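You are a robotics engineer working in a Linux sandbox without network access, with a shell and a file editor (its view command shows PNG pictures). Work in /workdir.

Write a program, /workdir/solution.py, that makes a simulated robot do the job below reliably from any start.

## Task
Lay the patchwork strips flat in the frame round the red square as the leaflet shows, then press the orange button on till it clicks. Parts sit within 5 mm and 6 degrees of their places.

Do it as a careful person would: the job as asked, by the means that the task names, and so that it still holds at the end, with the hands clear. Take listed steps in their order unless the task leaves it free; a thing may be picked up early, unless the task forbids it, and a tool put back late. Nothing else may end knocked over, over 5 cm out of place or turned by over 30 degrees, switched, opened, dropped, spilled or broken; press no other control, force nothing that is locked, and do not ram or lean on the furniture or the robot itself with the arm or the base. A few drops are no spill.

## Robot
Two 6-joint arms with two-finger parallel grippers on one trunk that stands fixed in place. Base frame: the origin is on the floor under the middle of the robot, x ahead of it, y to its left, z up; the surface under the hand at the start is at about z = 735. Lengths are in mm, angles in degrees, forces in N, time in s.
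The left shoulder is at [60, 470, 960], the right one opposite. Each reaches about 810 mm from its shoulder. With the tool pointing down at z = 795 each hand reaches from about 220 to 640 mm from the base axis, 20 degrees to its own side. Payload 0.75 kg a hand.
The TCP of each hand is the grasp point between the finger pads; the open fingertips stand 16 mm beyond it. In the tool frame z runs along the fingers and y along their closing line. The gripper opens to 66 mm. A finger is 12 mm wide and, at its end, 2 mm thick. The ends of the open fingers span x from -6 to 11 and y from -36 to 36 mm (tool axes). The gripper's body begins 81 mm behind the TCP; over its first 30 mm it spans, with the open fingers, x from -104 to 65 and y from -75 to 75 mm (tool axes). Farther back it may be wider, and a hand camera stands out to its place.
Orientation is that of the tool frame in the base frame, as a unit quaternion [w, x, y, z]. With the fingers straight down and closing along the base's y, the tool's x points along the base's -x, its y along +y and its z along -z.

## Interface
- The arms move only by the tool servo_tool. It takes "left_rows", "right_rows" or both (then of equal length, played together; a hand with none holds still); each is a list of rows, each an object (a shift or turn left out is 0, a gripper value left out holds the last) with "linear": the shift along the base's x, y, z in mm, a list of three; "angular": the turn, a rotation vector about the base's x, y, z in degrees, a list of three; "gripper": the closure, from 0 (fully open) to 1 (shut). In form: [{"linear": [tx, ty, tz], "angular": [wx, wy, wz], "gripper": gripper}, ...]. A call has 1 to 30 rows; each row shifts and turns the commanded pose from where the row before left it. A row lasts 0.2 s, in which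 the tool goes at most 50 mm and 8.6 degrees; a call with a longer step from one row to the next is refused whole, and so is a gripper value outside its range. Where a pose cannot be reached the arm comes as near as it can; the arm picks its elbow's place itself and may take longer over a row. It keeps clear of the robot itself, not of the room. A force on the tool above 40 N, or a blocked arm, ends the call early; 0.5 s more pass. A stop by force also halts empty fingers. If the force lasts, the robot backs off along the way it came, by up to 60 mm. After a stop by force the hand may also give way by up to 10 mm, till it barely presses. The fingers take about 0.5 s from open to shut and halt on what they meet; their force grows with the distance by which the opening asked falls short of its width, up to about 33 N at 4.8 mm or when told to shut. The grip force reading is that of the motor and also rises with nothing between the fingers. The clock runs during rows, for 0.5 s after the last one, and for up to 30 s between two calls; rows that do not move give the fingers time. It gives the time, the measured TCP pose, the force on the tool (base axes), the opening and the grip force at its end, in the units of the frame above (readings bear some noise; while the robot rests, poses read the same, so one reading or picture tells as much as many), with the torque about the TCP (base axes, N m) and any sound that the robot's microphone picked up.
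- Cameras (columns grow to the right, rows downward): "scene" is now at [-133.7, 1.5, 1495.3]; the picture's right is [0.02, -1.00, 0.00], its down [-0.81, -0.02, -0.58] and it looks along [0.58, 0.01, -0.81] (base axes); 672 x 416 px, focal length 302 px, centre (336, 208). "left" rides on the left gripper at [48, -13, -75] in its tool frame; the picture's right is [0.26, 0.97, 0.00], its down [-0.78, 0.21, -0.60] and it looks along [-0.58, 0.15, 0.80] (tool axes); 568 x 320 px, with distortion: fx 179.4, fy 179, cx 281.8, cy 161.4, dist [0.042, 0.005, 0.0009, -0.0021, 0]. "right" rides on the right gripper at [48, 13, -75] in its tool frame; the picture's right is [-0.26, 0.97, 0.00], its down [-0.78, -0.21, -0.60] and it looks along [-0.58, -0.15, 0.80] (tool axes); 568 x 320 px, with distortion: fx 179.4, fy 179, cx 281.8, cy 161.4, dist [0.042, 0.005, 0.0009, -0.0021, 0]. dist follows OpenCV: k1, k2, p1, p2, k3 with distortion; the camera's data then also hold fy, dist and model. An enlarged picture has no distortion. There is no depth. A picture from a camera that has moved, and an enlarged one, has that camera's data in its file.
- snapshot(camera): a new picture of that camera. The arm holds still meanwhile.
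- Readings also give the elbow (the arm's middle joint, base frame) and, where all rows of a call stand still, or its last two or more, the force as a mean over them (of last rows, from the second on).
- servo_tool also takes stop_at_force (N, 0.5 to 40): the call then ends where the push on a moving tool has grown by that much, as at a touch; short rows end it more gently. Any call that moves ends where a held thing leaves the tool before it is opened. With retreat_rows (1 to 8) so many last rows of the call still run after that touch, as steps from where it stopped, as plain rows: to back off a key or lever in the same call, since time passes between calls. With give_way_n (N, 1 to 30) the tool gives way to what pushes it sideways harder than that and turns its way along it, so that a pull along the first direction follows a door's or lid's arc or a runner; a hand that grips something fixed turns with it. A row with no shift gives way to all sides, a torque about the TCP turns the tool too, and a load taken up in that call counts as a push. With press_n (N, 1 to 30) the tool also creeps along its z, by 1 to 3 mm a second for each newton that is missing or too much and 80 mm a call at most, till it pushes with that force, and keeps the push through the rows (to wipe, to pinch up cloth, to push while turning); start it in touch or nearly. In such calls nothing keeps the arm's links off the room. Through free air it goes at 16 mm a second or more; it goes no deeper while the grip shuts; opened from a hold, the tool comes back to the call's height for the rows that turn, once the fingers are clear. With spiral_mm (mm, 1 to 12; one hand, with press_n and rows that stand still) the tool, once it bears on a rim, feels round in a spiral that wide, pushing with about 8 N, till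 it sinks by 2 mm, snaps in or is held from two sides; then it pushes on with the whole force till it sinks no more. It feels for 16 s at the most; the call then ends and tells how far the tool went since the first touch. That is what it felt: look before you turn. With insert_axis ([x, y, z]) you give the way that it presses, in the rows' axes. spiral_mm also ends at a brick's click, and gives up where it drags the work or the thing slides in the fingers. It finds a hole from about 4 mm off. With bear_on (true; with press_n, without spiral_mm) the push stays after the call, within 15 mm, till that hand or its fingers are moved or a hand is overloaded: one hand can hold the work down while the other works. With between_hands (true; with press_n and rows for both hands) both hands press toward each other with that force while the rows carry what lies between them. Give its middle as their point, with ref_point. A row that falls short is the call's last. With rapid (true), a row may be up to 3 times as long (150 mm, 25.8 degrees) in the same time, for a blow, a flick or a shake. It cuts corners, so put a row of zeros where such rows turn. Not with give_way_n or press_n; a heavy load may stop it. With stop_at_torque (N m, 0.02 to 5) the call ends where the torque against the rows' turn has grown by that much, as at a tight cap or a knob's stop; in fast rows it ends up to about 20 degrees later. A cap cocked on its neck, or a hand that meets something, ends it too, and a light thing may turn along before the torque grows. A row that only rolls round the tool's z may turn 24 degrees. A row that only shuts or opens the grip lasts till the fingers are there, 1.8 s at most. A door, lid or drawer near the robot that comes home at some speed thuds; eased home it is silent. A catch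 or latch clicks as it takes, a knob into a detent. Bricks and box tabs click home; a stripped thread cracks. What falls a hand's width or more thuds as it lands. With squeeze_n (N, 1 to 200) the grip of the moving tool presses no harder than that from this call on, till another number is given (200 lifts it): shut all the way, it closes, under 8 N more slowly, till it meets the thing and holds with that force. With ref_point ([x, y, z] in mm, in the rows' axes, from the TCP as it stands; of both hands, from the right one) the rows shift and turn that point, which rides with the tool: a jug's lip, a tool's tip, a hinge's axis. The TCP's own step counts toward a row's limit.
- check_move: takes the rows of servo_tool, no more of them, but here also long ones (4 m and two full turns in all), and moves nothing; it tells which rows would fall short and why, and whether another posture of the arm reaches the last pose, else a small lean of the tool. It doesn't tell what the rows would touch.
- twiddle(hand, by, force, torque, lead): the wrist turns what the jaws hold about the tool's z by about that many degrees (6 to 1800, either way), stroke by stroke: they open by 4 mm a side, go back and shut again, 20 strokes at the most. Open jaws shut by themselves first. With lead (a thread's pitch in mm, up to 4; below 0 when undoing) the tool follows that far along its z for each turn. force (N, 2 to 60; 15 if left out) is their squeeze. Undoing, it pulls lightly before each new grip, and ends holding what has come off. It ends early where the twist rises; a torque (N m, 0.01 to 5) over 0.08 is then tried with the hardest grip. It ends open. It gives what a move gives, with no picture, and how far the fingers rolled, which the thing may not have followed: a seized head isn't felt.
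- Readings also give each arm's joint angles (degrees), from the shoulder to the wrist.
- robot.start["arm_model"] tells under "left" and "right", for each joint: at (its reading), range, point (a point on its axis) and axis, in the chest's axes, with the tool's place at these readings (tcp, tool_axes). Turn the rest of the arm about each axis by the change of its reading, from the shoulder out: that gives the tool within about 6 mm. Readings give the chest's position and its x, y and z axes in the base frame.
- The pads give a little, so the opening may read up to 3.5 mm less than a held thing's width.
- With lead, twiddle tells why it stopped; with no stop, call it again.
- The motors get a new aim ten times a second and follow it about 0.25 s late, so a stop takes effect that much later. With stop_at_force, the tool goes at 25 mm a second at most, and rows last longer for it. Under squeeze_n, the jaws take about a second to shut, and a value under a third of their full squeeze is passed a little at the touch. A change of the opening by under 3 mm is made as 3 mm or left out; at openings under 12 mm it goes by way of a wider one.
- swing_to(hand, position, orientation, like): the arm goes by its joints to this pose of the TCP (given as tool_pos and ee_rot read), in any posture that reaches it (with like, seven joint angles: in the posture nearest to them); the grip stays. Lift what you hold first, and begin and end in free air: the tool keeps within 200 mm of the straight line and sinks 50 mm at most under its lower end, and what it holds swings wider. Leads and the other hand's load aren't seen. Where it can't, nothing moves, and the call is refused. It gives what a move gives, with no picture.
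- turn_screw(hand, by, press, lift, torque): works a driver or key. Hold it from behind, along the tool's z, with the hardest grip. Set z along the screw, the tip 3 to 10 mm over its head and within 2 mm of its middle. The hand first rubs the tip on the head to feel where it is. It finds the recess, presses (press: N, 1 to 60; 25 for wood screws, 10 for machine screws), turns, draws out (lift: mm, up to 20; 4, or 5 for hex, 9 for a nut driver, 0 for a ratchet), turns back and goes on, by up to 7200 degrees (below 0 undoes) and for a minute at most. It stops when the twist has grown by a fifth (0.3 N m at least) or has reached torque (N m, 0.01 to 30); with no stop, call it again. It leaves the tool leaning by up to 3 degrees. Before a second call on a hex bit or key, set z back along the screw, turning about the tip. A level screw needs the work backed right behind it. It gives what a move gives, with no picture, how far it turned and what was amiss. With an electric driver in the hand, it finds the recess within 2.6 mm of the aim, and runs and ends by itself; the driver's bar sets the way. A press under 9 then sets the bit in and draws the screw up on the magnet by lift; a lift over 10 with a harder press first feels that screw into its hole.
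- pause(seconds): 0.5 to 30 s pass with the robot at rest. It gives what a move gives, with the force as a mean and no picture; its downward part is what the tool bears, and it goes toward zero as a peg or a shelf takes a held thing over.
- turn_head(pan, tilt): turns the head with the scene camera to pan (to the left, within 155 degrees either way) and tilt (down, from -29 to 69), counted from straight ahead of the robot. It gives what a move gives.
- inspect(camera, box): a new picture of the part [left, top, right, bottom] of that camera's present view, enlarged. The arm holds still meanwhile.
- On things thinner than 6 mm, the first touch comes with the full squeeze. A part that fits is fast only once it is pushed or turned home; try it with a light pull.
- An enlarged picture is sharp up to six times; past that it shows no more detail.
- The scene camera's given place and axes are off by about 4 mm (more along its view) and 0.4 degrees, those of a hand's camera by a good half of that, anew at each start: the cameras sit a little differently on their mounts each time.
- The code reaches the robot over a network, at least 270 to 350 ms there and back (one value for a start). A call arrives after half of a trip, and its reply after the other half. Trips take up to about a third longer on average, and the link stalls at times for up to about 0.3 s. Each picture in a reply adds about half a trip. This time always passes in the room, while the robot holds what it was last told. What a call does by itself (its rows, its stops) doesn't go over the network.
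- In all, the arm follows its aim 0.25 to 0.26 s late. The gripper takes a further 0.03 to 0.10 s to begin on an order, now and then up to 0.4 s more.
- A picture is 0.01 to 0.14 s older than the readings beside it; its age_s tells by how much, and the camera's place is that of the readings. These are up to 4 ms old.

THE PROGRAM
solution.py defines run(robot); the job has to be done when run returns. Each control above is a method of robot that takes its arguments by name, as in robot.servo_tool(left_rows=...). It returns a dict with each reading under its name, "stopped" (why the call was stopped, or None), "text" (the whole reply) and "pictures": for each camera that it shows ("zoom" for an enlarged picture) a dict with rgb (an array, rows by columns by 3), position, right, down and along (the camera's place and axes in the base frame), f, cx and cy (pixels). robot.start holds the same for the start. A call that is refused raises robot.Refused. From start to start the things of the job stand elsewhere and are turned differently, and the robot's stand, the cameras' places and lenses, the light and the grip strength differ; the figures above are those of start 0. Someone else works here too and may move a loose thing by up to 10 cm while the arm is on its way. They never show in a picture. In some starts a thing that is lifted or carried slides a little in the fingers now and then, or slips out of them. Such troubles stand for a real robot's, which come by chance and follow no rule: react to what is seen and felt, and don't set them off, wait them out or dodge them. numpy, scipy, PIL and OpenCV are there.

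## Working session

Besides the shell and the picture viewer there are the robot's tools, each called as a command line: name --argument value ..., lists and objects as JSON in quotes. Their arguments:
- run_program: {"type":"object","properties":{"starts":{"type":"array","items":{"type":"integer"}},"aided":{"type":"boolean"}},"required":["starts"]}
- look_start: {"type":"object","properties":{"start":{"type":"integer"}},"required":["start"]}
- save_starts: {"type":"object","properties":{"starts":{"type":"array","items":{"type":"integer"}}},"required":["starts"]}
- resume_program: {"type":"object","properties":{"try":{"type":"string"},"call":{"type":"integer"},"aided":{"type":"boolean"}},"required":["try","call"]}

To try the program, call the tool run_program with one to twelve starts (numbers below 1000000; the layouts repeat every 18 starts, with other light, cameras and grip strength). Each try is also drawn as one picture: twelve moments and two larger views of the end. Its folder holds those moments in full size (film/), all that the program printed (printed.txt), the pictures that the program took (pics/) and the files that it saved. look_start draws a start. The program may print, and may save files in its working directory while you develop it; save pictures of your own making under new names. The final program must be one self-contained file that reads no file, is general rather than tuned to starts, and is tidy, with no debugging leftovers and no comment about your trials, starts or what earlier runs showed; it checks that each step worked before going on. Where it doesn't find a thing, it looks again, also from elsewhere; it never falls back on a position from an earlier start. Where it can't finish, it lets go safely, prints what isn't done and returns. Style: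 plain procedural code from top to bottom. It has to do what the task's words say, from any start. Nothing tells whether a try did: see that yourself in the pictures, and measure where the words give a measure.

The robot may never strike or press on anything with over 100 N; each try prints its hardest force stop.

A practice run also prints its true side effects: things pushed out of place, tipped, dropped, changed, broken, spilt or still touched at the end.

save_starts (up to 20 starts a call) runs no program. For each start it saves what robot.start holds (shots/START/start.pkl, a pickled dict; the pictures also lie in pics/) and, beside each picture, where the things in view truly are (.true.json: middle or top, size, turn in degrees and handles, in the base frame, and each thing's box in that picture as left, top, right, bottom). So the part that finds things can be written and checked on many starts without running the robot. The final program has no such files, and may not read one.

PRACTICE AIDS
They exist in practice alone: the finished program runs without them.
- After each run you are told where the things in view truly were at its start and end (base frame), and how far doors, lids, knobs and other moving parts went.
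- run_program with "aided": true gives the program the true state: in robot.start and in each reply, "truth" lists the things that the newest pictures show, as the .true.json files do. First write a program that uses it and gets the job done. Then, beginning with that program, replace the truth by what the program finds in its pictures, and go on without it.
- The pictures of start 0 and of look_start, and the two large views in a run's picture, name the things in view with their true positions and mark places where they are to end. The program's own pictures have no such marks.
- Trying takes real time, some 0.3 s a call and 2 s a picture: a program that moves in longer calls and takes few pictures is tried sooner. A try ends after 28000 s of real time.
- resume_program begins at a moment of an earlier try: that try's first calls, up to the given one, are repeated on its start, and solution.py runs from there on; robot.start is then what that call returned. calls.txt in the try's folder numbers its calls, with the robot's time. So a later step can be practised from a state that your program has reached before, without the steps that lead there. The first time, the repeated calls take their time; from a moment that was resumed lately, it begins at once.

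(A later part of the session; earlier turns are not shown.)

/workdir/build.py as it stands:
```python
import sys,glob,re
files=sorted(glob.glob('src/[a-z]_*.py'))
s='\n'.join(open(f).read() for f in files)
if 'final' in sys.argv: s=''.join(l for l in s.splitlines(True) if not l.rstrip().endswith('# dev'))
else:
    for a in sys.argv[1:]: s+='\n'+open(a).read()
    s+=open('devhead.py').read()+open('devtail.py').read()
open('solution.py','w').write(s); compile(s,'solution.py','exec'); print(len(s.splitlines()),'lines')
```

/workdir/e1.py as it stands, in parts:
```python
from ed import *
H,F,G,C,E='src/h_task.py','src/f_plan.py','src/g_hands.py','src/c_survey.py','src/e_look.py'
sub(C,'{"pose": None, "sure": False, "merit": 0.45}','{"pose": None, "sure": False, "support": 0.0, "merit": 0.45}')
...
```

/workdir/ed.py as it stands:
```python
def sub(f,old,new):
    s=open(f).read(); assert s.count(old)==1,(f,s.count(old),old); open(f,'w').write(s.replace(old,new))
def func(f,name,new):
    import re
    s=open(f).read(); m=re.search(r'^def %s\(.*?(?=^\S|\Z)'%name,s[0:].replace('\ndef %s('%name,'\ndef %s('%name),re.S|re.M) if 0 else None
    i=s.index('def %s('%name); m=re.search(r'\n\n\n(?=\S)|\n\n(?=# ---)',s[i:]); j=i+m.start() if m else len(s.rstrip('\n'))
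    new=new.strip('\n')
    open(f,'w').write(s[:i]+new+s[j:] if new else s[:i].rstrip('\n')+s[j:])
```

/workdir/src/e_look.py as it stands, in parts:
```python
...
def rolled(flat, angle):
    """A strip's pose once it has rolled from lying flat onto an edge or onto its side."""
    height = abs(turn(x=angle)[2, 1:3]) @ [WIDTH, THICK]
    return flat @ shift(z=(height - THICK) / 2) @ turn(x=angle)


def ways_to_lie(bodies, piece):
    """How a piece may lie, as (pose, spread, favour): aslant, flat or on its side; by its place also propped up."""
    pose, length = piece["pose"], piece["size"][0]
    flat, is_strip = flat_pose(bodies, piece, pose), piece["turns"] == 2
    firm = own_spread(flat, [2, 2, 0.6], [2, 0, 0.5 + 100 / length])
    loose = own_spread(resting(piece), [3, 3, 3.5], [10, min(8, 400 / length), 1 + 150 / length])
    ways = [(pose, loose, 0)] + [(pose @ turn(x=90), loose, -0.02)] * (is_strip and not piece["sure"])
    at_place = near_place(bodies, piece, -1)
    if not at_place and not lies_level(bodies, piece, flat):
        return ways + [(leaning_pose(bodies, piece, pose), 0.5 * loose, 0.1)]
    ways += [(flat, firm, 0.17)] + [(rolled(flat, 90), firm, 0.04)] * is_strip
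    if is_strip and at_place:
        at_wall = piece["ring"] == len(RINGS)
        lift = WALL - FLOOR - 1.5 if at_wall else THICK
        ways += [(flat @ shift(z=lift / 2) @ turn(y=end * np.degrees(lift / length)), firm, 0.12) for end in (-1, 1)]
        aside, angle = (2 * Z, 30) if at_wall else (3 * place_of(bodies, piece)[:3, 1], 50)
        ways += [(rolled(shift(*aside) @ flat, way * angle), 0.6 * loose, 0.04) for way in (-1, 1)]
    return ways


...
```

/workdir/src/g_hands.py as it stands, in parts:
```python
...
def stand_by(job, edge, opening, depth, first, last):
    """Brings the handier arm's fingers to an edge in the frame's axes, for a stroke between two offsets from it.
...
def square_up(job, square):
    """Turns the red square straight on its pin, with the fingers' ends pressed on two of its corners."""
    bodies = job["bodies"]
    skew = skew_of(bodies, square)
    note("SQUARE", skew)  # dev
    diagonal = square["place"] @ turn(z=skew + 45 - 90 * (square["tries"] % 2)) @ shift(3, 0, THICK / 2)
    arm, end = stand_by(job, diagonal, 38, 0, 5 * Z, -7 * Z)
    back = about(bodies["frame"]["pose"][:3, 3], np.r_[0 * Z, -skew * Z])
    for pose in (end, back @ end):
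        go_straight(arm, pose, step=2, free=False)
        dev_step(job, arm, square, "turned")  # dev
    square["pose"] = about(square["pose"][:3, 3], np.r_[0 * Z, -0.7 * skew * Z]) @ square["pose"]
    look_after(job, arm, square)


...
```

View /workdir/pics/m.png

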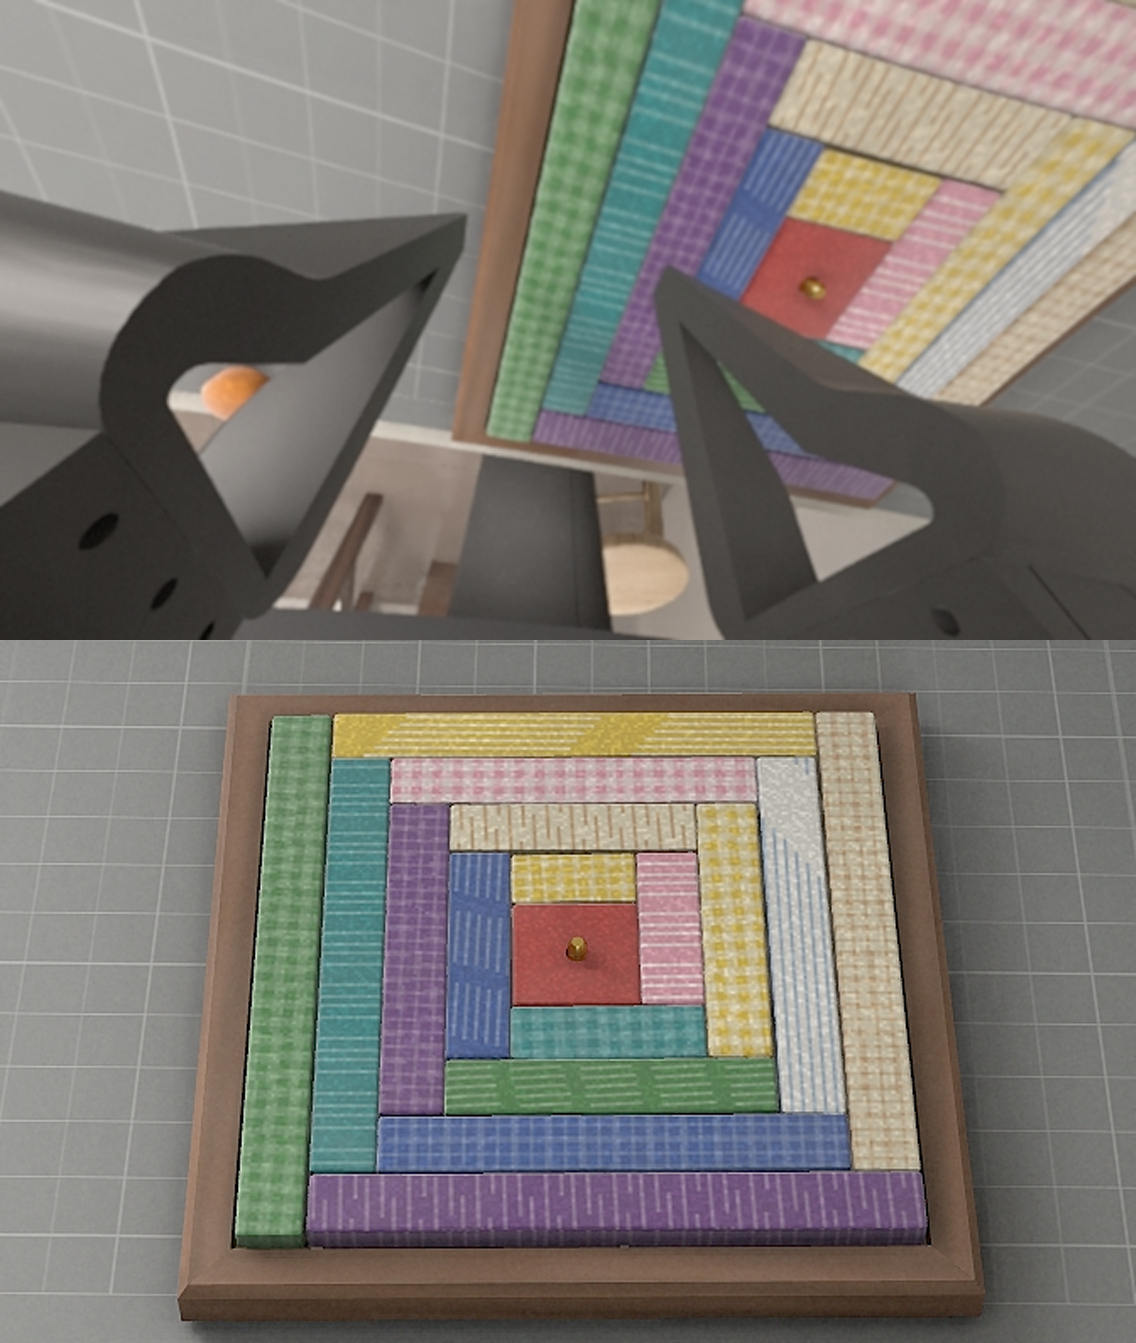

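```bash
cd /workdir && python3 - <<'E'
from ed import *
sub('src/e_look.py','''    ways += [(flat, firm, 0.17)] + [(rolled(flat, 90), firm, 0.04)] * is_strip''','''    ways += [(flat, firm, 0.17 + 0.012 * len(piece["pushes"]))] + [(rolled(flat, 90), firm, 0.04)] * is_strip''')
sub('src/e_look.py','''way * angle), 0.6 * loose, 0.04)''','''way * angle), 0.6 * loose, 0.03)''')
sub('src/g_hands.py','''stand_by(job, diagonal, 38, 0, 5 * Z, -7 * Z)''','''stand_by(job, diagonal, 38, 0, 5 * Z, -10 * Z)''')
E
python3 build.py; rm -rf bak032; cp -r src bak032
```

```text
2099 lines
```

run_program --starts '[45,53,55,56,57,60,62,67,68,69,70,71]' --aided true

```text
start 45: the program ran to its end; ended at 1999 s after 1011 calls; force stops 0; side effects: none; picture: runs/032_start45/film.png
truly, at the start (base frame, mm): patchwork frame middle [560.0, -10.0, 755.0], turned -90.0 degrees; red centre square middle [368.0, -11.0, 749.0], turned 5.0 degrees; yellow patchwork strip middle [353.0, 66.0, 749.0], turned -127.0 degrees; pink patchwork strip middle [527.0, -185.0, 749.0], turned 109.0 degrees; teal patchwork strip middle [655.0, 446.0, 743.0], turned 176.0 degrees; blue patchwork strip middle [658.0, 180.0, 749.0], turned -88.0 degrees; cream patchwork strip middle [423.0, -420.0, 749.0], turned 80.0 degrees; yellow patchwork strip middle [376.0, 337.0, 749.0], turned 91.0 degrees; green patchwork strip middle [592.0, -459.0, 748.0], turned 21.0 degrees; purple patchwork strip middle [624.0, -388.0, 749.0], turned -166.0 degrees; pink patchwork strip middle [353.0, 164.0, 749.0], turned 87.0 degrees; white patchwork strip middle [397.0, -278.0, 749.0], turned -60.0 degrees; blue patchwork strip middle [712.0, 349.0, 748.0], turned -179.0 degrees; teal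 patchwork strip middle [687.0, 263.0, 749.0], turned -170.0 degrees; yellow patchwork strip middle [484.0, -334.0, 749.0], turned -89.0 degrees; cream patchwork strip middle [537.0, 304.0, 749.0], turned -89.0 degrees
truly, at the end (base frame, mm): patchwork frame middle [557.0, -13.0, 755.0], turned -91.0 degrees; red centre square middle [557.0, -14.0, 756.0], turned -92.0 degrees; yellow patchwork strip middle [586.0, -15.0, 756.0], turned 88.0 degrees; pink patchwork strip middle [564.0, -44.0, 756.0], turned -2.0 degrees; teal patchwork strip middle [525.0, -23.0, 756.0], turned 88.0 degrees; blue patchwork strip middle [556.0, 16.0, 756.0], turned -1.0 degrees; cream patchwork strip middle [606.0, -16.0, 756.0], turned -91.0 degrees; yellow patchwork strip middle [564.0, -64.0, 756.0], turned -2.0 degrees; green patchwork strip middle [505.0, -23.0, 756.0], turned 89.0 degrees; purple patchwork strip middle [557.0, 36.0, 756.0], turned 179.0 degrees; pink patchwork strip middle [625.0, -16.0, 756.0], turned 89.0 degrees; white patchwork strip middle [564.0, -84.0, 756.0], turned -1.0 degrees; blue patchwork strip middle [486.0, -22.0, 756.0], turned 89.0 degrees; teal patchwork strip middle [558.0, 56.0, 756.0], turned 179.0 degrees; yellow patchwork strip middle [646.0, -16.0, 756.0], turned -92.0 degrees; cream patchwork strip middle [564.0, -104.0, 756.0], turned 179.0 degrees
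Looking again: the green 200 mm strip lies otherwise than it seemed
Done: the strips lie in the frame and the button has clicked on.
calls 1011 real 2076 cpu 269

start 53: the program ran to its end; ended at 1608 s after 773 calls; force stops 0; side effects: none; picture: runs/032_start53/film.png
truly, at the start (base frame, mm): patchwork frame middle [510.0, -10.0, 755.0], turned -90.0 degrees; red centre square middle [407.0, -189.0, 749.0], turned -91.0 degrees; yellow patchwork strip middle [334.0, 369.0, 749.0], turned 54.0 degrees; pink patchwork strip middle [280.0, -148.0, 745.0], turned -89.0 degrees; teal patchwork strip middle [548.0, 364.0, 749.0], turned -92.0 degrees; blue patchwork strip middle [654.0, 222.0, 749.0], turned -97.0 degrees; cream patchwork strip middle [607.0, -409.0, 749.0], turned 72.0 degrees; yellow patchwork strip middle [441.0, 448.0, 743.0], turned -178.0 degrees; green patchwork strip middle [385.0, -361.0, 749.0], turned -85.0 degrees; purple patchwork strip middle [513.0, -220.0, 749.0], turned -88.0 degrees; pink patchwork strip middle [325.0, 263.0, 749.0], turned -93.0 degrees; white patchwork strip middle [316.0, -293.0, 749.0], turned -88.0 degrees; blue patchwork strip middle [612.0, 324.0, 749.0], turned -90.0 degrees; teal patchwork strip middle [546.0, 220.0, 749.0], turned -90.0 degrees; yellow patchwork strip middle [434.0, -334.0, 749.0], turned -89.0 degrees; cream patchwork strip middle [487.0, 304.0, 749.0], turned -89.0 degrees
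truly, at the end (base frame, mm): patchwork frame middle [504.0, -3.0, 755.0], turned -89.0 degrees; red centre square middle [503.0, -4.0, 756.0], turned -180.0 degrees; yellow patchwork strip middle [533.0, -4.0, 756.0], turned 90.0 degrees; pink patchwork strip middle [512.0, -34.0, 756.0], turned -180.0 degrees; teal patchwork strip middle [472.0, -14.0, 756.0], turned -90.0 degrees; blue patchwork strip middle [502.0, 26.0, 756.0], turned -179.0 degrees; cream patchwork strip middle [553.0, -4.0, 756.0], turned 90.0 degrees; yellow patchwork strip middle [513.0, -54.0, 756.0], turned 0.0 degrees; green patchwork strip middle [453.0, -14.0, 756.0], turned 91.0 degrees; purple patchwork strip middle [502.0, 47.0, 756.0], turned -180.0 degrees; pink patchwork strip middle [572.0, -4.0, 756.0], turned 90.0 degrees; white patchwork strip middle [513.0, -74.0, 756.0], turned 0.0 degrees; blue patchwork strip middle [433.0, -14.0, 756.0], turned -89.0 degrees; teal patchwork strip middle [502.0, 66.0, 756.0], turned 1.0 degrees; yellow patchwork strip middle [592.0, -3.0, 756.0], turned 90.0 degrees; cream patchwork strip middle [514.0, -93.0, 756.0], turned 0.0 degrees
Looking again: the pink 60 mm strip lies otherwise than it seemed
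Looking again: the blue 80 mm strip lies otherwise than it seemed
Done: the strips lie in the frame and the button has clicked on.
calls 773 real 1695 cpu 222

start 55: the program ran to its end; ended at 1715 s after 890 calls; force stops 0; side effects: none; picture: runs/032_start55/film.png
truly, at the start (base frame, mm): patchwork frame middle [510.0, -10.0, 755.0], turned -90.0 degrees; red centre square middle [321.0, -67.0, 749.0], turned -159.0 degrees; yellow patchwork strip middle [339.0, 205.0, 749.0], turned 16.0 degrees; pink patchwork strip middle [459.0, -171.0, 749.0], turned 125.0 degrees; teal patchwork strip middle [548.0, 364.0, 749.0], turned -92.0 degrees; blue patchwork strip middle [622.0, 167.0, 749.0], turned -153.0 degrees; cream patchwork strip middle [320.0, -342.0, 749.0], turned 159.0 degrees; yellow patchwork strip middle [380.0, 432.0, 749.0], turned -97.0 degrees; green patchwork strip middle [442.0, -386.0, 749.0], turned 104.0 degrees; purple patchwork strip middle [513.0, -220.0, 749.0], turned -88.0 degrees; pink patchwork strip middle [362.0, 298.0, 749.0], turned 97.0 degrees; white patchwork strip middle [324.0, -181.0, 749.0], turned 62.0 degrees; blue patchwork strip middle [589.0, 318.0, 749.0], turned -94.0 degrees; teal patchwork strip middle [663.0, 360.0, 748.0], turned 104.0 degrees; yellow patchwork strip middle [370.0, -466.0, 748.0], turned 106.0 degrees; cream patchwork strip middle [486.0, 304.0, 749.0], turned -89.0 degrees
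truly, at the end (base frame, mm): patchwork frame middle [509.0, 4.0, 755.0], turned -90.0 degrees; red centre square middle [508.0, 4.0, 756.0], turned 90.0 degrees; yellow patchwork strip middle [538.0, 4.0, 756.0], turned 90.0 degrees; pink patchwork strip middle [517.0, -26.0, 756.0], turned -180.0 degrees; teal patchwork strip middle [477.0, -6.0, 756.0], turned -90.0 degrees; blue patchwork strip middle [507.0, 34.0, 756.0], turned -180.0 degrees; cream patchwork strip middle [558.0, 4.0, 756.0], turned 90.0 degrees; yellow patchwork strip middle [518.0, -46.0, 756.0], turned 0.0 degrees; green patchwork strip middle [458.0, -6.0, 756.0], turned -90.0 degrees; purple patchwork strip middle [507.0, 54.0, 756.0], turned -180.0 degrees; pink patchwork strip middle [577.0, 4.0, 756.0], turned -90.0 degrees; white patchwork strip middle [518.0, -66.0, 756.0], turned 180.0 degrees; blue patchwork strip middle [438.0, -7.0, 756.0], turned -90.0 degrees; teal patchwork strip middle [508.0, 74.0, 756.0], turned -180.0 degrees; yellow patchwork strip middle [598.0, 4.0, 756.0], turned 90.0 degrees; cream patchwork strip middle [519.0, -86.0, 756.0], turned -180.0 degrees
Looking again: the cream 80 mm strip lies otherwise than it seemed
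Done: the strips lie in the frame and the button has clicked on.
calls 890 real 1814 cpu 245

start 56: the program ran to its end; ended at 1923 s after 950 calls; force stops 0; side effects: none; picture: runs/032_start56/film.png
truly, at the start (base frame, mm): patchwork frame middle [510.0, -10.0, 755.0], turned -90.0 degrees; red centre square middle [343.0, -70.0, 749.0], turned -78.0 degrees; yellow patchwork strip middle [303.0, -6.0, 749.0], turned -168.0 degrees; pink patchwork strip middle [308.0, -146.0, 749.0], turned -118.0 degrees; teal patchwork strip middle [548.0, 364.0, 749.0], turned -92.0 degrees; blue patchwork strip middle [623.0, 157.0, 749.0], turned 54.0 degrees; cream patchwork strip middle [337.0, -414.0, 749.0], turned -82.0 degrees; yellow patchwork strip middle [377.0, 413.0, 749.0], turned -137.0 degrees; green patchwork strip middle [518.0, -364.0, 749.0], turned -93.0 degrees; purple patchwork strip middle [513.0, -220.0, 749.0], turned -88.0 degrees; pink patchwork strip middle [325.0, 165.0, 749.0], turned -86.0 degrees; white patchwork strip middle [358.0, -275.0, 749.0], turned -74.0 degrees; blue patchwork strip middle [638.0, 341.0, 749.0], turned -113.0 degrees; teal patchwork strip middle [546.0, 220.0, 749.0], turned -90.0 degrees; yellow patchwork strip middle [434.0, -334.0, 749.0], turned -89.0 degrees; cream patchwork strip middle [487.0, 304.0, 749.0], turned -89.0 degrees
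truly, at the end (base frame, mm): patchwork frame middle [501.0, -63.0, 755.0], turned -91.0 degrees; red centre square middle [500.0, -62.0, 756.0], turned 179.0 degrees; yellow patchwork strip middle [530.0, -63.0, 756.0], turned 89.0 degrees; pink patchwork strip middle [508.0, -93.0, 756.0], turned -1.0 degrees; teal patchwork strip middle [469.0, -72.0, 756.0], turned -91.0 degrees; blue patchwork strip middle [500.0, -33.0, 756.0], turned -1.0 degrees; cream patchwork strip middle [550.0, -64.0, 756.0], turned 89.0 degrees; yellow patchwork strip middle [508.0, -113.0, 756.0], turned -1.0 degrees; green patchwork strip middle [449.0, -72.0, 756.0], turned -91.0 degrees; purple patchwork strip middle [501.0, -13.0, 756.0], turned -1.0 degrees; pink patchwork strip middle [569.0, -65.0, 756.0], turned -91.0 degrees; white patchwork strip middle [508.0, -133.0, 756.0], turned -2.0 degrees; blue patchwork strip middle [430.0, -72.0, 756.0], turned 89.0 degrees; teal patchwork strip middle [501.0, 7.0, 756.0], turned -1.0 degrees; yellow patchwork strip middle [590.0, -65.0, 756.0], turned 89.0 degrees; cream patchwork strip middle [508.0, -153.0, 756.0], turned -1.0 degrees
Looking again: the frame is not where it was
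Done: the strips lie in the frame and the button has clicked on.
calls 950 real 2021 cpu 282

start 57: the program ran to its end; ended at 1767 s after 848 calls; force stops 0; side effects: none; picture: runs/032_start57/film.png
truly, at the start (base frame, mm): patchwork frame middle [510.0, -10.0, 755.0], turned -90.0 degrees; red centre square middle [343.0, -70.0, 749.0], turned -78.0 degrees; yellow patchwork strip middle [420.0, 203.0, 749.0], turned 0.0 degrees; pink patchwork strip middle [501.0, -317.0, 749.0], turned 164.0 degrees; teal patchwork strip middle [301.0, 387.0, 749.0], turned -104.0 degrees; blue patchwork strip middle [620.0, 155.0, 749.0], turned -135.0 degrees; cream patchwork strip middle [337.0, -471.0, 747.0], turned 63.0 degrees; yellow patchwork strip middle [440.0, 440.0, 748.0], turned -102.0 degrees; green patchwork strip middle [397.0, -412.0, 749.0], turned 93.0 degrees; purple patchwork strip middle [495.0, -203.0, 749.0], turned -93.0 degrees; pink patchwork strip middle [344.0, 149.0, 749.0], turned 102.0 degrees; white patchwork strip middle [341.0, -206.0, 749.0], turned -58.0 degrees; blue patchwork strip middle [612.0, 324.0, 749.0], turned -90.0 degrees; teal patchwork strip middle [546.0, 220.0, 749.0], turned -90.0 degrees; yellow patchwork strip middle [359.0, -322.0, 749.0], turned -180.0 degrees; cream patchwork strip middle [487.0, 304.0, 749.0], turned -89.0 degrees
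truly, at the end (base frame, mm): patchwork frame middle [507.0, -4.0, 755.0], turned -90.0 degrees; red centre square middle [507.0, -4.0, 756.0], turned 180.0 degrees; yellow patchwork strip middle [536.0, -4.0, 756.0], turned 90.0 degrees; pink patchwork strip middle [515.0, -34.0, 756.0], turned 180.0 degrees; teal patchwork strip middle [475.0, -14.0, 756.0], turned -90.0 degrees; blue patchwork strip middle [505.0, 26.0, 756.0], turned 0.0 degrees; cream patchwork strip middle [556.0, -5.0, 756.0], turned -90.0 degrees; yellow patchwork strip middle [515.0, -54.0, 756.0], turned 0.0 degrees; green patchwork strip middle [456.0, -14.0, 756.0], turned -90.0 degrees; purple patchwork strip middle [506.0, 46.0, 756.0], turned 180.0 degrees; pink patchwork strip middle [575.0, -5.0, 756.0], turned -90.0 degrees; white patchwork strip middle [516.0, -74.0, 756.0], turned 0.0 degrees; blue patchwork strip middle [436.0, -14.0, 756.0], turned -90.0 degrees; teal patchwork strip middle [506.0, 66.0, 756.0], turned 0.0 degrees; yellow patchwork strip middle [596.0, -5.0, 756.0], turned 90.0 degrees; cream patchwork strip middle [516.0, -94.0, 756.0], turned 180.0 degrees
Done: the strips lie in the frame and the button has clicked on.
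calls 848 real 1831 cpu 240

start 60: the program ran to its end; ended at 1636 s after 841 calls; force stops 0; side effects: none; picture: runs/032_start60/film.png
truly, at the start (base frame, mm): patchwork frame middle [517.0, -46.0, 755.0], turned -90.0 degrees; red centre square middle [348.0, -139.0, 749.0], turned -104.0 degrees; yellow patchwork strip middle [323.0, 206.0, 749.0], turned -103.0 degrees; pink patchwork strip middle [429.0, -210.0, 749.0], turned -50.0 degrees; teal patchwork strip middle [547.0, 365.0, 749.0], turned -158.0 degrees; blue patchwork strip middle [625.0, 156.0, 749.0], turned 168.0 degrees; cream patchwork strip middle [318.0, -431.0, 749.0], turned -24.0 degrees; yellow patchwork strip middle [398.0, 349.0, 749.0], turned 13.0 degrees; green patchwork strip middle [508.0, -464.0, 749.0], turned 143.0 degrees; purple patchwork strip middle [480.0, -262.0, 749.0], turned -93.0 degrees; pink patchwork strip middle [478.0, 303.0, 749.0], turned 92.0 degrees; white patchwork strip middle [364.0, -265.0, 749.0], turned -90.0 degrees; blue patchwork strip middle [647.0, 287.0, 749.0], turned -157.0 degrees; teal patchwork strip middle [554.0, 184.0, 749.0], turned -90.0 degrees; yellow patchwork strip middle [440.0, -369.0, 749.0], turned -90.0 degrees; cream patchwork strip middle [372.0, 488.0, 743.0], turned -139.0 degrees
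truly, at the end (base frame, mm): patchwork frame middle [507.0, -36.0, 755.0], turned -91.0 degrees; red centre square middle [507.0, -37.0, 756.0], turned -92.0 degrees; yellow patchwork strip middle [537.0, -38.0, 756.0], turned -92.0 degrees; pink patchwork strip middle [515.0, -67.0, 756.0], turned -2.0 degrees; teal patchwork strip middle [476.0, -46.0, 756.0], turned 89.0 degrees; blue patchwork strip middle [507.0, -7.0, 756.0], turned 179.0 degrees; cream patchwork strip middle [556.0, -38.0, 756.0], turned -92.0 degrees; yellow patchwork strip middle [515.0, -87.0, 756.0], turned 178.0 degrees; green patchwork strip middle [456.0, -45.0, 756.0], turned -91.0 degrees; purple patchwork strip middle [508.0, 13.0, 756.0], turned -1.0 degrees; pink patchwork strip middle [576.0, -39.0, 756.0], turned 88.0 degrees; white patchwork strip middle [515.0, -107.0, 756.0], turned -2.0 degrees; blue patchwork strip middle [436.0, -45.0, 756.0], turned 89.0 degrees; teal patchwork strip middle [508.0, 33.0, 756.0], turned -1.0 degrees; yellow patchwork strip middle [596.0, -39.0, 756.0], turned -92.0 degrees; cream patchwork strip middle [514.0, -127.0, 756.0], turned -1.0 degrees
Looking again: the yellow 100 mm strip lies otherwise than it seemed
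Done: the strips lie in the frame and the button has clicked on.
calls 841 real 1738 cpu 237

start 62: the program ran to its end; ended at 1991 s after 975 calls; force stops 0; side effects: none; picture: runs/032_start62/film.png
truly, at the start (base frame, mm): patchwork frame middle [512.0, -20.0, 755.0], turned -90.0 degrees; red centre square middle [349.0, -39.0, 749.0], turned -84.0 degrees; yellow patchwork strip middle [481.0, 150.0, 749.0], turned -93.0 degrees; pink patchwork strip middle [299.0, -207.0, 749.0], turned 105.0 degrees; teal patchwork strip middle [444.0, 416.0, 749.0], turned -110.0 degrees; blue patchwork strip middle [609.0, 171.0, 749.0], turned -87.0 degrees; cream patchwork strip middle [387.0, -446.0, 749.0], turned -77.0 degrees; yellow patchwork strip middle [350.0, 431.0, 748.0], turned 95.0 degrees; green patchwork strip middle [571.0, -447.0, 749.0], turned -69.0 degrees; purple patchwork strip middle [487.0, -203.0, 749.0], turned 43.0 degrees; pink patchwork strip middle [336.0, 149.0, 749.0], turned -106.0 degrees; white patchwork strip middle [361.0, -241.0, 749.0], turned -89.0 degrees; blue patchwork strip middle [610.0, 345.0, 749.0], turned 67.0 degrees; teal patchwork strip middle [547.0, 210.0, 749.0], turned -90.0 degrees; yellow patchwork strip middle [333.0, -447.0, 749.0], turned -84.0 degrees; cream patchwork strip middle [487.0, 294.0, 749.0], turned -89.0 degrees
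truly, at the end (base frame, mm): patchwork frame middle [507.0, -15.0, 755.0], turned -90.0 degrees; red centre square middle [506.0, -16.0, 756.0], turned 0.0 degrees; yellow patchwork strip middle [536.0, -16.0, 756.0], turned -90.0 degrees; pink patchwork strip middle [515.0, -46.0, 756.0], turned 0.0 degrees; teal patchwork strip middle [475.0, -26.0, 756.0], turned -90.0 degrees; blue patchwork strip middle [505.0, 14.0, 756.0], turned 0.0 degrees; cream patchwork strip middle [555.0, -16.0, 756.0], turned -90.0 degrees; yellow patchwork strip middle [515.0, -65.0, 756.0], turned 0.0 degrees; green patchwork strip middle [455.0, -25.0, 756.0], turned 90.0 degrees; purple patchwork strip middle [505.0, 34.0, 756.0], turned 0.0 degrees; pink patchwork strip middle [575.0, -16.0, 756.0], turned -90.0 degrees; white patchwork strip middle [516.0, -85.0, 756.0], turned 0.0 degrees; blue patchwork strip middle [436.0, -26.0, 756.0], turned -90.0 degrees; teal patchwork strip middle [506.0, 54.0, 756.0], turned 0.0 degrees; yellow patchwork strip middle [595.0, -15.0, 756.0], turned 90.0 degrees; cream patchwork strip middle [516.0, -105.0, 756.0], turned 0.0 degrees
Looking again: the pink 60 mm strip lies otherwise than it seemed
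Looking again: the pink 60 mm strip lies otherwise than it seemed
Looking again: the teal 60 mm strip lies otherwise than it seemed
Looking again: stopped in row 29 (right hand): the held thing left the tool; the commanded pose is now the measured one
Done: the strips lie in the frame and the button has clicked on.
calls 975 real 2039 cpu 295

start 67: the program ran to its end; ended at 1729 s after 822 calls; force stops 0; side effects: none; picture: runs/032_start67/film.png
truly, at the start (base frame, mm): patchwork frame middle [515.0, -21.0, 755.0], turned -90.0 degrees; red centre square middle [347.0, -58.0, 749.0], turned 68.0 degrees; yellow patchwork strip middle [555.0, 369.0, 749.0], turned -33.0 degrees; pink patchwork strip middle [459.0, -168.0, 749.0], turned -4.0 degrees; teal patchwork strip middle [415.0, 418.0, 749.0], turned -143.0 degrees; blue patchwork strip middle [616.0, 233.0, 749.0], turned 138.0 degrees; cream patchwork strip middle [424.0, -443.0, 749.0], turned -52.0 degrees; yellow patchwork strip middle [345.0, 319.0, 749.0], turned -144.0 degrees; green patchwork strip middle [314.0, -378.0, 749.0], turned -71.0 degrees; purple patchwork strip middle [519.0, -231.0, 749.0], turned -87.0 degrees; pink patchwork strip middle [364.0, 136.0, 749.0], turned 87.0 degrees; white patchwork strip middle [345.0, -207.0, 749.0], turned 92.0 degrees; blue patchwork strip middle [656.0, 336.0, 749.0], turned 41.0 degrees; teal patchwork strip middle [549.0, 210.0, 749.0], turned -90.0 degrees; yellow patchwork strip middle [448.0, -299.0, 749.0], turned 100.0 degrees; cream patchwork strip middle [490.0, 293.0, 749.0], turned -89.0 degrees
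truly, at the end (base frame, mm): patchwork frame middle [505.0, -13.0, 755.0], turned -89.0 degrees; red centre square middle [504.0, -14.0, 756.0], turned -90.0 degrees; yellow patchwork strip middle [534.0, -14.0, 756.0], turned -90.0 degrees; pink patchwork strip middle [513.0, -44.0, 756.0], turned -179.0 degrees; teal patchwork strip middle [473.0, -24.0, 756.0], turned -89.0 degrees; blue patchwork strip middle [503.0, 16.0, 756.0], turned -179.0 degrees; cream patchwork strip middle [553.0, -13.0, 756.0], turned -90.0 degrees; yellow patchwork strip middle [514.0, -64.0, 756.0], turned 0.0 degrees; green patchwork strip middle [453.0, -23.0, 756.0], turned 91.0 degrees; purple patchwork strip middle [503.0, 37.0, 756.0], turned -179.0 degrees; pink patchwork strip middle [573.0, -13.0, 756.0], turned 90.0 degrees; white patchwork strip middle [514.0, -83.0, 756.0], turned -180.0 degrees; blue patchwork strip middle [434.0, -23.0, 756.0], turned -89.0 degrees; teal patchwork strip middle [503.0, 57.0, 756.0], turned 1.0 degrees; yellow patchwork strip middle [593.0, -13.0, 756.0], turned -90.0 degrees; cream patchwork strip middle [515.0, -103.0, 756.0], turned 0.0 degrees
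Looking again: the teal 60 mm strip lies otherwise than it seemed
Looking again: the blue 140 mm strip lies otherwise than it seemed
Done: the strips lie in the frame and the button has clicked on.
calls 822 real 1800 cpu 243

start 68: the program ran to its end; ended at 1622 s after 808 calls; force stops 0; side effects: none; picture: runs/032_start68/film.png
truly, at the start (base frame, mm): patchwork frame middle [510.0, -10.0, 755.0], turned -90.0 degrees; red centre square middle [333.0, -24.0, 749.0], turned -175.0 degrees; yellow patchwork strip middle [473.0, 176.0, 749.0], turned -48.0 degrees; pink patchwork strip middle [558.0, -425.0, 749.0], turned 79.0 degrees; teal patchwork strip middle [563.0, 424.0, 749.0], turned -101.0 degrees; blue patchwork strip middle [611.0, 165.0, 749.0], turned -59.0 degrees; cream patchwork strip middle [304.0, -214.0, 749.0], turned -80.0 degrees; yellow patchwork strip middle [445.0, 438.0, 748.0], turned -81.0 degrees; green patchwork strip middle [353.0, -461.0, 747.0], turned 28.0 degrees; purple patchwork strip middle [499.0, -197.0, 749.0], turned -63.0 degrees; pink patchwork strip middle [329.0, 220.0, 749.0], turned 85.0 degrees; white patchwork strip middle [358.0, -230.0, 749.0], turned -90.0 degrees; blue patchwork strip middle [612.0, 324.0, 749.0], turned -90.0 degrees; teal patchwork strip middle [546.0, 220.0, 749.0], turned -90.0 degrees; yellow patchwork strip middle [432.0, -372.0, 749.0], turned -176.0 degrees; cream patchwork strip middle [486.0, 304.0, 749.0], turned -89.0 degrees
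truly, at the end (base frame, mm): patchwork frame middle [502.0, 0.0, 755.0], turned -89.0 degrees; red centre square middle [502.0, 0.0, 756.0], turned 91.0 degrees; yellow patchwork strip middle [531.0, 0.0, 756.0], turned 91.0 degrees; pink patchwork strip middle [510.0, -30.0, 756.0], turned -179.0 degrees; teal patchwork strip middle [470.0, -10.0, 756.0], turned -89.0 degrees; blue patchwork strip middle [500.0, 30.0, 756.0], turned 0.0 degrees; cream patchwork strip middle [551.0, 1.0, 756.0], turned 91.0 degrees; yellow patchwork strip middle [511.0, -50.0, 756.0], turned 0.0 degrees; green patchwork strip middle [451.0, -10.0, 756.0], turned -89.0 degrees; purple patchwork strip middle [500.0, 50.0, 756.0], turned -179.0 degrees; pink patchwork strip middle [570.0, 0.0, 756.0], turned 91.0 degrees; white patchwork strip middle [512.0, -69.0, 756.0], turned 0.0 degrees; blue patchwork strip middle [431.0, -10.0, 756.0], turned -89.0 degrees; teal patchwork strip middle [500.0, 70.0, 756.0], turned 1.0 degrees; yellow patchwork strip middle [591.0, 1.0, 756.0], turned 91.0 degrees; cream patchwork strip middle [512.0, -89.0, 756.0], turned -179.0 degrees
Looking again: the orange button is not where it should be
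Done: the strips lie in the frame and the button has clicked on.
calls 808 real 1692 cpu 232

start 69: the program ran to its end; ended at 1596 s after 796 calls; force stops 0; side effects: none; picture: runs/032_start69/film.png
truly, at the start (base frame, mm): patchwork frame middle [510.0, -10.0, 755.0], turned -90.0 degrees; red centre square middle [304.0, -107.0, 749.0], turned 35.0 degrees; yellow patchwork strip middle [335.0, 48.0, 749.0], turned 2.0 degrees; pink patchwork strip middle [435.0, -190.0, 749.0], turned -90.0 degrees; teal patchwork strip middle [423.0, 409.0, 749.0], turned 121.0 degrees; blue patchwork strip middle [608.0, 180.0, 749.0], turned -88.0 degrees; cream patchwork strip middle [320.0, -400.0, 749.0], turned -63.0 degrees; yellow patchwork strip middle [296.0, 295.0, 749.0], turned 99.0 degrees; green patchwork strip middle [512.0, -400.0, 749.0], turned 18.0 degrees; purple patchwork strip middle [513.0, -220.0, 749.0], turned -88.0 degrees; pink patchwork strip middle [342.0, 150.0, 749.0], turned -66.0 degrees; white patchwork strip middle [342.0, -286.0, 749.0], turned 132.0 degrees; blue patchwork strip middle [648.0, 306.0, 749.0], turned 111.0 degrees; teal patchwork strip middle [546.0, 220.0, 749.0], turned -90.0 degrees; yellow patchwork strip middle [430.0, -468.0, 743.0], turned 1.0 degrees; cream patchwork strip middle [487.0, 304.0, 749.0], turned -89.0 degrees
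truly, at the end (base frame, mm): patchwork frame middle [505.0, 0.0, 755.0], turned -90.0 degrees; red centre square middle [505.0, 0.0, 756.0], turned -90.0 degrees; yellow patchwork strip middle [534.0, 0.0, 756.0], turned 90.0 degrees; pink patchwork strip middle [513.0, -30.0, 756.0], turned 0.0 degrees; teal patchwork strip middle [474.0, -10.0, 756.0], turned -90.0 degrees; blue patchwork strip middle [504.0, 30.0, 756.0], turned 0.0 degrees; cream patchwork strip middle [554.0, -1.0, 756.0], turned 90.0 degrees; yellow patchwork strip middle [514.0, -50.0, 756.0], turned 0.0 degrees; green patchwork strip middle [454.0, -10.0, 756.0], turned -90.0 degrees; purple patchwork strip middle [504.0, 50.0, 756.0], turned -180.0 degrees; pink patchwork strip middle [574.0, -1.0, 756.0], turned -90.0 degrees; white patchwork strip middle [514.0, -70.0, 756.0], turned 180.0 degrees; blue patchwork strip middle [435.0, -11.0, 756.0], turned 90.0 degrees; teal patchwork strip middle [504.0, 69.0, 756.0], turned 0.0 degrees; yellow patchwork strip middle [594.0, 0.0, 756.0], turned -90.0 degrees; cream patchwork strip middle [515.0, -90.0, 756.0], turned -180.0 degrees
Looking again: the yellow 100 mm strip lies otherwise than it seemed
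Done: the strips lie in the frame and the button has clicked on.
calls 796 real 1711 cpu 229

start 70: the program ran to its end; ended at 1624 s after 806 calls; force stops 0; side effects: none; picture: runs/032_start70/film.png
truly, at the start (base frame, mm): patchwork frame middle [510.0, -10.0, 755.0], turned -90.0 degrees; red centre square middle [305.0, -21.0, 749.0], turned 164.0 degrees; yellow patchwork strip middle [443.0, 171.0, 749.0], turned 82.0 degrees; pink patchwork strip middle [408.0, -192.0, 749.0], turned -78.0 degrees; teal patchwork strip middle [545.0, 384.0, 749.0], turned 44.0 degrees; blue patchwork strip middle [639.0, 167.0, 749.0], turned -53.0 degrees; cream patchwork strip middle [358.0, -416.0, 749.0], turned -92.0 degrees; yellow patchwork strip middle [343.0, 364.0, 749.0], turned 110.0 degrees; green patchwork strip middle [456.0, -464.0, 747.0], turned -34.0 degrees; purple patchwork strip middle [475.0, -301.0, 749.0], turned 93.0 degrees; pink patchwork strip middle [352.0, 200.0, 749.0], turned -90.0 degrees; white patchwork strip middle [340.0, -190.0, 749.0], turned -64.0 degrees; blue patchwork strip middle [624.0, 298.0, 749.0], turned 112.0 degrees; teal patchwork strip middle [546.0, 220.0, 749.0], turned -90.0 degrees; yellow patchwork strip middle [434.0, -334.0, 749.0], turned -89.0 degrees; cream patchwork strip middle [486.0, 304.0, 749.0], turned -89.0 degrees
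truly, at the end (base frame, mm): patchwork frame middle [504.0, -4.0, 755.0], turned -91.0 degrees; red centre square middle [504.0, -4.0, 756.0], turned -1.0 degrees; yellow patchwork strip middle [533.0, -5.0, 756.0], turned 89.0 degrees; pink patchwork strip middle [512.0, -34.0, 756.0], turned -1.0 degrees; teal patchwork strip middle [472.0, -14.0, 756.0], turned -91.0 degrees; blue patchwork strip middle [503.0, 26.0, 756.0], turned -1.0 degrees; cream patchwork strip middle [553.0, -6.0, 756.0], turned 89.0 degrees; yellow patchwork strip middle [512.0, -55.0, 756.0], turned -1.0 degrees; green patchwork strip middle [453.0, -14.0, 756.0], turned 89.0 degrees; purple patchwork strip middle [503.0, 46.0, 756.0], turned 179.0 degrees; pink patchwork strip middle [572.0, -6.0, 756.0], turned 89.0 degrees; white patchwork strip middle [512.0, -75.0, 756.0], turned -1.0 degrees; blue patchwork strip middle [433.0, -14.0, 756.0], turned 89.0 degrees; teal patchwork strip middle [504.0, 65.0, 756.0], turned -1.0 degrees; yellow patchwork strip middle [593.0, -6.0, 756.0], turned 89.0 degrees; cream patchwork strip middle [512.0, -95.0, 756.0], turned -1.0 degrees
Looking again: the white 140 mm strip is not where it should be
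Looking again: the red square lies otherwise than it seemed
Done: the strips lie in the frame and the button has clicked on.
calls 806 real 1737 cpu 247

start 71: the program ran to its end; ended at 1560 s after 786 calls; force stops 0; side effects: none; picture: runs/032_start71/film.png
truly, at the start (base frame, mm): patchwork frame middle [510.0, -10.0, 755.0], turned -90.0 degrees; red centre square middle [407.0, -189.0, 749.0], turned -91.0 degrees; yellow patchwork strip middle [334.0, 369.0, 749.0], turned 54.0 degrees; pink patchwork strip middle [280.0, -148.0, 745.0], turned -89.0 degrees; teal patchwork strip middle [548.0, 364.0, 749.0], turned -92.0 degrees; blue patchwork strip middle [654.0, 222.0, 749.0], turned -97.0 degrees; cream patchwork strip middle [607.0, -409.0, 749.0], turned 72.0 degrees; yellow patchwork strip middle [441.0, 448.0, 743.0], turned -178.0 degrees; green patchwork strip middle [385.0, -361.0, 749.0], turned -85.0 degrees; purple patchwork strip middle [513.0, -220.0, 749.0], turned -88.0 degrees; pink patchwork strip middle [325.0, 263.0, 749.0], turned -93.0 degrees; white patchwork strip middle [316.0, -293.0, 749.0], turned -88.0 degrees; blue patchwork strip middle [612.0, 324.0, 749.0], turned -90.0 degrees; teal patchwork strip middle [546.0, 220.0, 749.0], turned -90.0 degrees; yellow patchwork strip middle [434.0, -334.0, 749.0], turned -89.0 degrees; cream patchwork strip middle [487.0, 304.0, 749.0], turned -89.0 degrees
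truly, at the end (base frame, mm): patchwork frame middle [507.0, -7.0, 755.0], turned -89.0 degrees; red centre square middle [506.0, -7.0, 756.0], turned -180.0 degrees; yellow patchwork strip middle [536.0, -6.0, 756.0], turned 90.0 degrees; pink patchwork strip middle [515.0, -36.0, 756.0], turned 0.0 degrees; teal patchwork strip middle [475.0, -17.0, 756.0], turned -89.0 degrees; blue patchwork strip middle [505.0, 23.0, 756.0], turned -179.0 degrees; cream patchwork strip middle [555.0, -6.0, 756.0], turned 90.0 degrees; yellow patchwork strip middle [516.0, -56.0, 756.0], turned 0.0 degrees; green patchwork strip middle [456.0, -17.0, 756.0], turned 91.0 degrees; purple patchwork strip middle [505.0, 43.0, 756.0], turned -179.0 degrees; pink patchwork strip middle [575.0, -7.0, 756.0], turned -90.0 degrees; white patchwork strip middle [516.0, -77.0, 756.0], turned 0.0 degrees; blue patchwork strip middle [436.0, -17.0, 756.0], turned -89.0 degrees; teal patchwork strip middle [505.0, 63.0, 756.0], turned 1.0 degrees; yellow patchwork strip middle [595.0, -7.0, 756.0], turned 90.0 degrees; cream patchwork strip middle [517.0, -97.0, 756.0], turned 0.0 degrees
Looking again: the pink 60 mm strip lies otherwise than it seemed
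Looking again: the blue 80 mm strip lies otherwise than it seemed
Done: the strips lie in the frame and the button has clicked on.
calls 786 real 1692 cpu 230
```

```bash
cd /workdir; cat ends.py; python3 ends.py 032; for r in runs/032_*; do echo $r $(grep -c PLAN $r/notes.txt) push $(grep -c PUSH $r/notes.txt) $(grep PUSH $r/notes.txt | awk '{printf "%s%s:%s ",substr($3,1,2),$4,$7}') sq $(grep -c SQUARE $r/notes.txt) shove $(grep -c SHOVE $r/notes.txt) press $(grep -c PRESS $r/notes.txt) over $(grep -c "> over" $r/notes.txt); done; grep -n -B8 -A6 "left the tool" runs/032_start62/notes.txt | cut -c1-220
```

```text
import sys,glob,cv2,numpy as np
ims=[]
for r in sorted(glob.glob(f'runs/{sys.argv[1]}_*'),key=lambda r:int(r.split('start')[1])):
    f=sorted(glob.glob(r+'/pics/*zoom.png'),key=lambda f:int(f.split('/')[-1].split('_')[0]))[-1]
    im=cv2.imread(f)[40:390,110:560]; im=(255*(im/255)**.8).astype(np.uint8)
    cv2.putText(im,r.split('start')[1],(4,22),0,.7,(0,255,255),2); ims.append(im)
while len(ims)%4: ims.append(0*ims[0])
cv2.imwrite('pics/m.png',np.vstack([np.hstack(ims[i:i+4]) for i in range(0,len(ims),4)]))
runs/032_start45 28 push 3 bl80:0 gr200:3 gr200:1 sq 0 shove 0 press 1 over 2
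runs/032_start53 24 push 0 sq 0 shove 0 press 1 over 2
runs/032_start55 26 push 1 ye100:0 sq 1 shove 0 press 1 over 2
runs/032_start56 27 push 2 cr180:3 gr200:3 sq 1 shove 0 press 1 over 2
runs/032_start57 25 push 1 gr200:3 sq 0 shove 0 press 2 over 2
runs/032_start60 23 push 2 pi60:0 ye40:0 sq 2 shove 0 press 1 over 3
runs/032_start62 27 push 7 te60:2 te60:0 gr100:2 gr100:0 te160:0 gr200:3 gr200:1 sq 1 shove 0 press 1 over 2
runs/032_start67 24 push 2 bl80:0 te160:0 sq 1 shove 0 press 1 over 4
runs/032_start68 24 push 0 sq 0 shove 0 press 1 over 2
runs/032_start69 24 push 1 cr180:3 sq 0 shove 0 press 2 over 2
runs/032_start70 24 push 2 gr200:3 gr200:1 sq 1 shove 0 press 1 over 2
runs/032_start71 24 push 1 bl80:0 sq 0 shove 0 press 2 over 2
436-500     travel 15 0.0
437-503     look [ 1.3 -0.2 -0.3  0.2  0.2  0.4] marks 0.67/80 fing 0.82/23 piece 0.83/26 0.78/32 g 1 [0.83, 0.8, 0.53] [ 0.4 -0.6 -0.3 -0.5  1.2  0.1] ERR [ 1.2  0.3 -0.3] yaw 0.8 tilt 1/0
438-504       miss [-1.1 -0.4 -0.8 -0.   0.1  0.1] -0.3
439-506     look [-0.2  0.   0.1  0.  -0.  -0. ] marks 0.73/47 fing 0.85/26 piece 0.80/26 0.80/34 g 1 [0.85, 0.8, 0.64] [ 0.1  0.1 -0.5 -0.5  1.2  0. ] ERR [ 1.3  0.3 -0.5] yaw 0.8 tilt 1/0
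440-507       miss [-0.7 -0.2  1.9  0.  -0.1 -0.2] -1.5
441-508       miss [-0.5  0.   1.  -0.1 -0.   0. ] -0.8
442-509   shut 18.5 depth 5.74
443-510     travel 27 0.0
444:511 STOPPED stopped in row 29 (right hand): the held thing left the tool; the commanded pose is now the measured one
445-511 SHORT []
446:511 SETBACK stopped in row 29 (right hand): the held thing left the tool; the commanded pose is now the measured one
447-512     travel 17 0.0
448-516     frame [ 0.2  0.1 -0. ] 0.8
449-516   found green 100 mm strip [355.9 -43.8 756. ] True 0.89 [1.3] ERR [-1.   0.1  0. ] yaw 0.5 tilt 0/0
450-516 ROUND frame [414.9 -19.9] -0.39 re40(-0.5 0.2 0.2d) ye40(0.2 0.1 0.7d) pi60(0.6 0.3 0.3d) te60(-0.3 1.3 0.6d) bl80(-1.5 0.7 -1.0d) cr80(-0.2 -0.0 0.6d) ye100(-0.7 -0.3 -0.2d) gr100(-8.9 -14.2 1.8d)
451-516 PUSH green 100 mm strip 2 [ 10.5 -13.9  14.4   0. ]
452-516 STAND right [364.5 -83.5 771.   89.6   0.    0. ] 0.0
```

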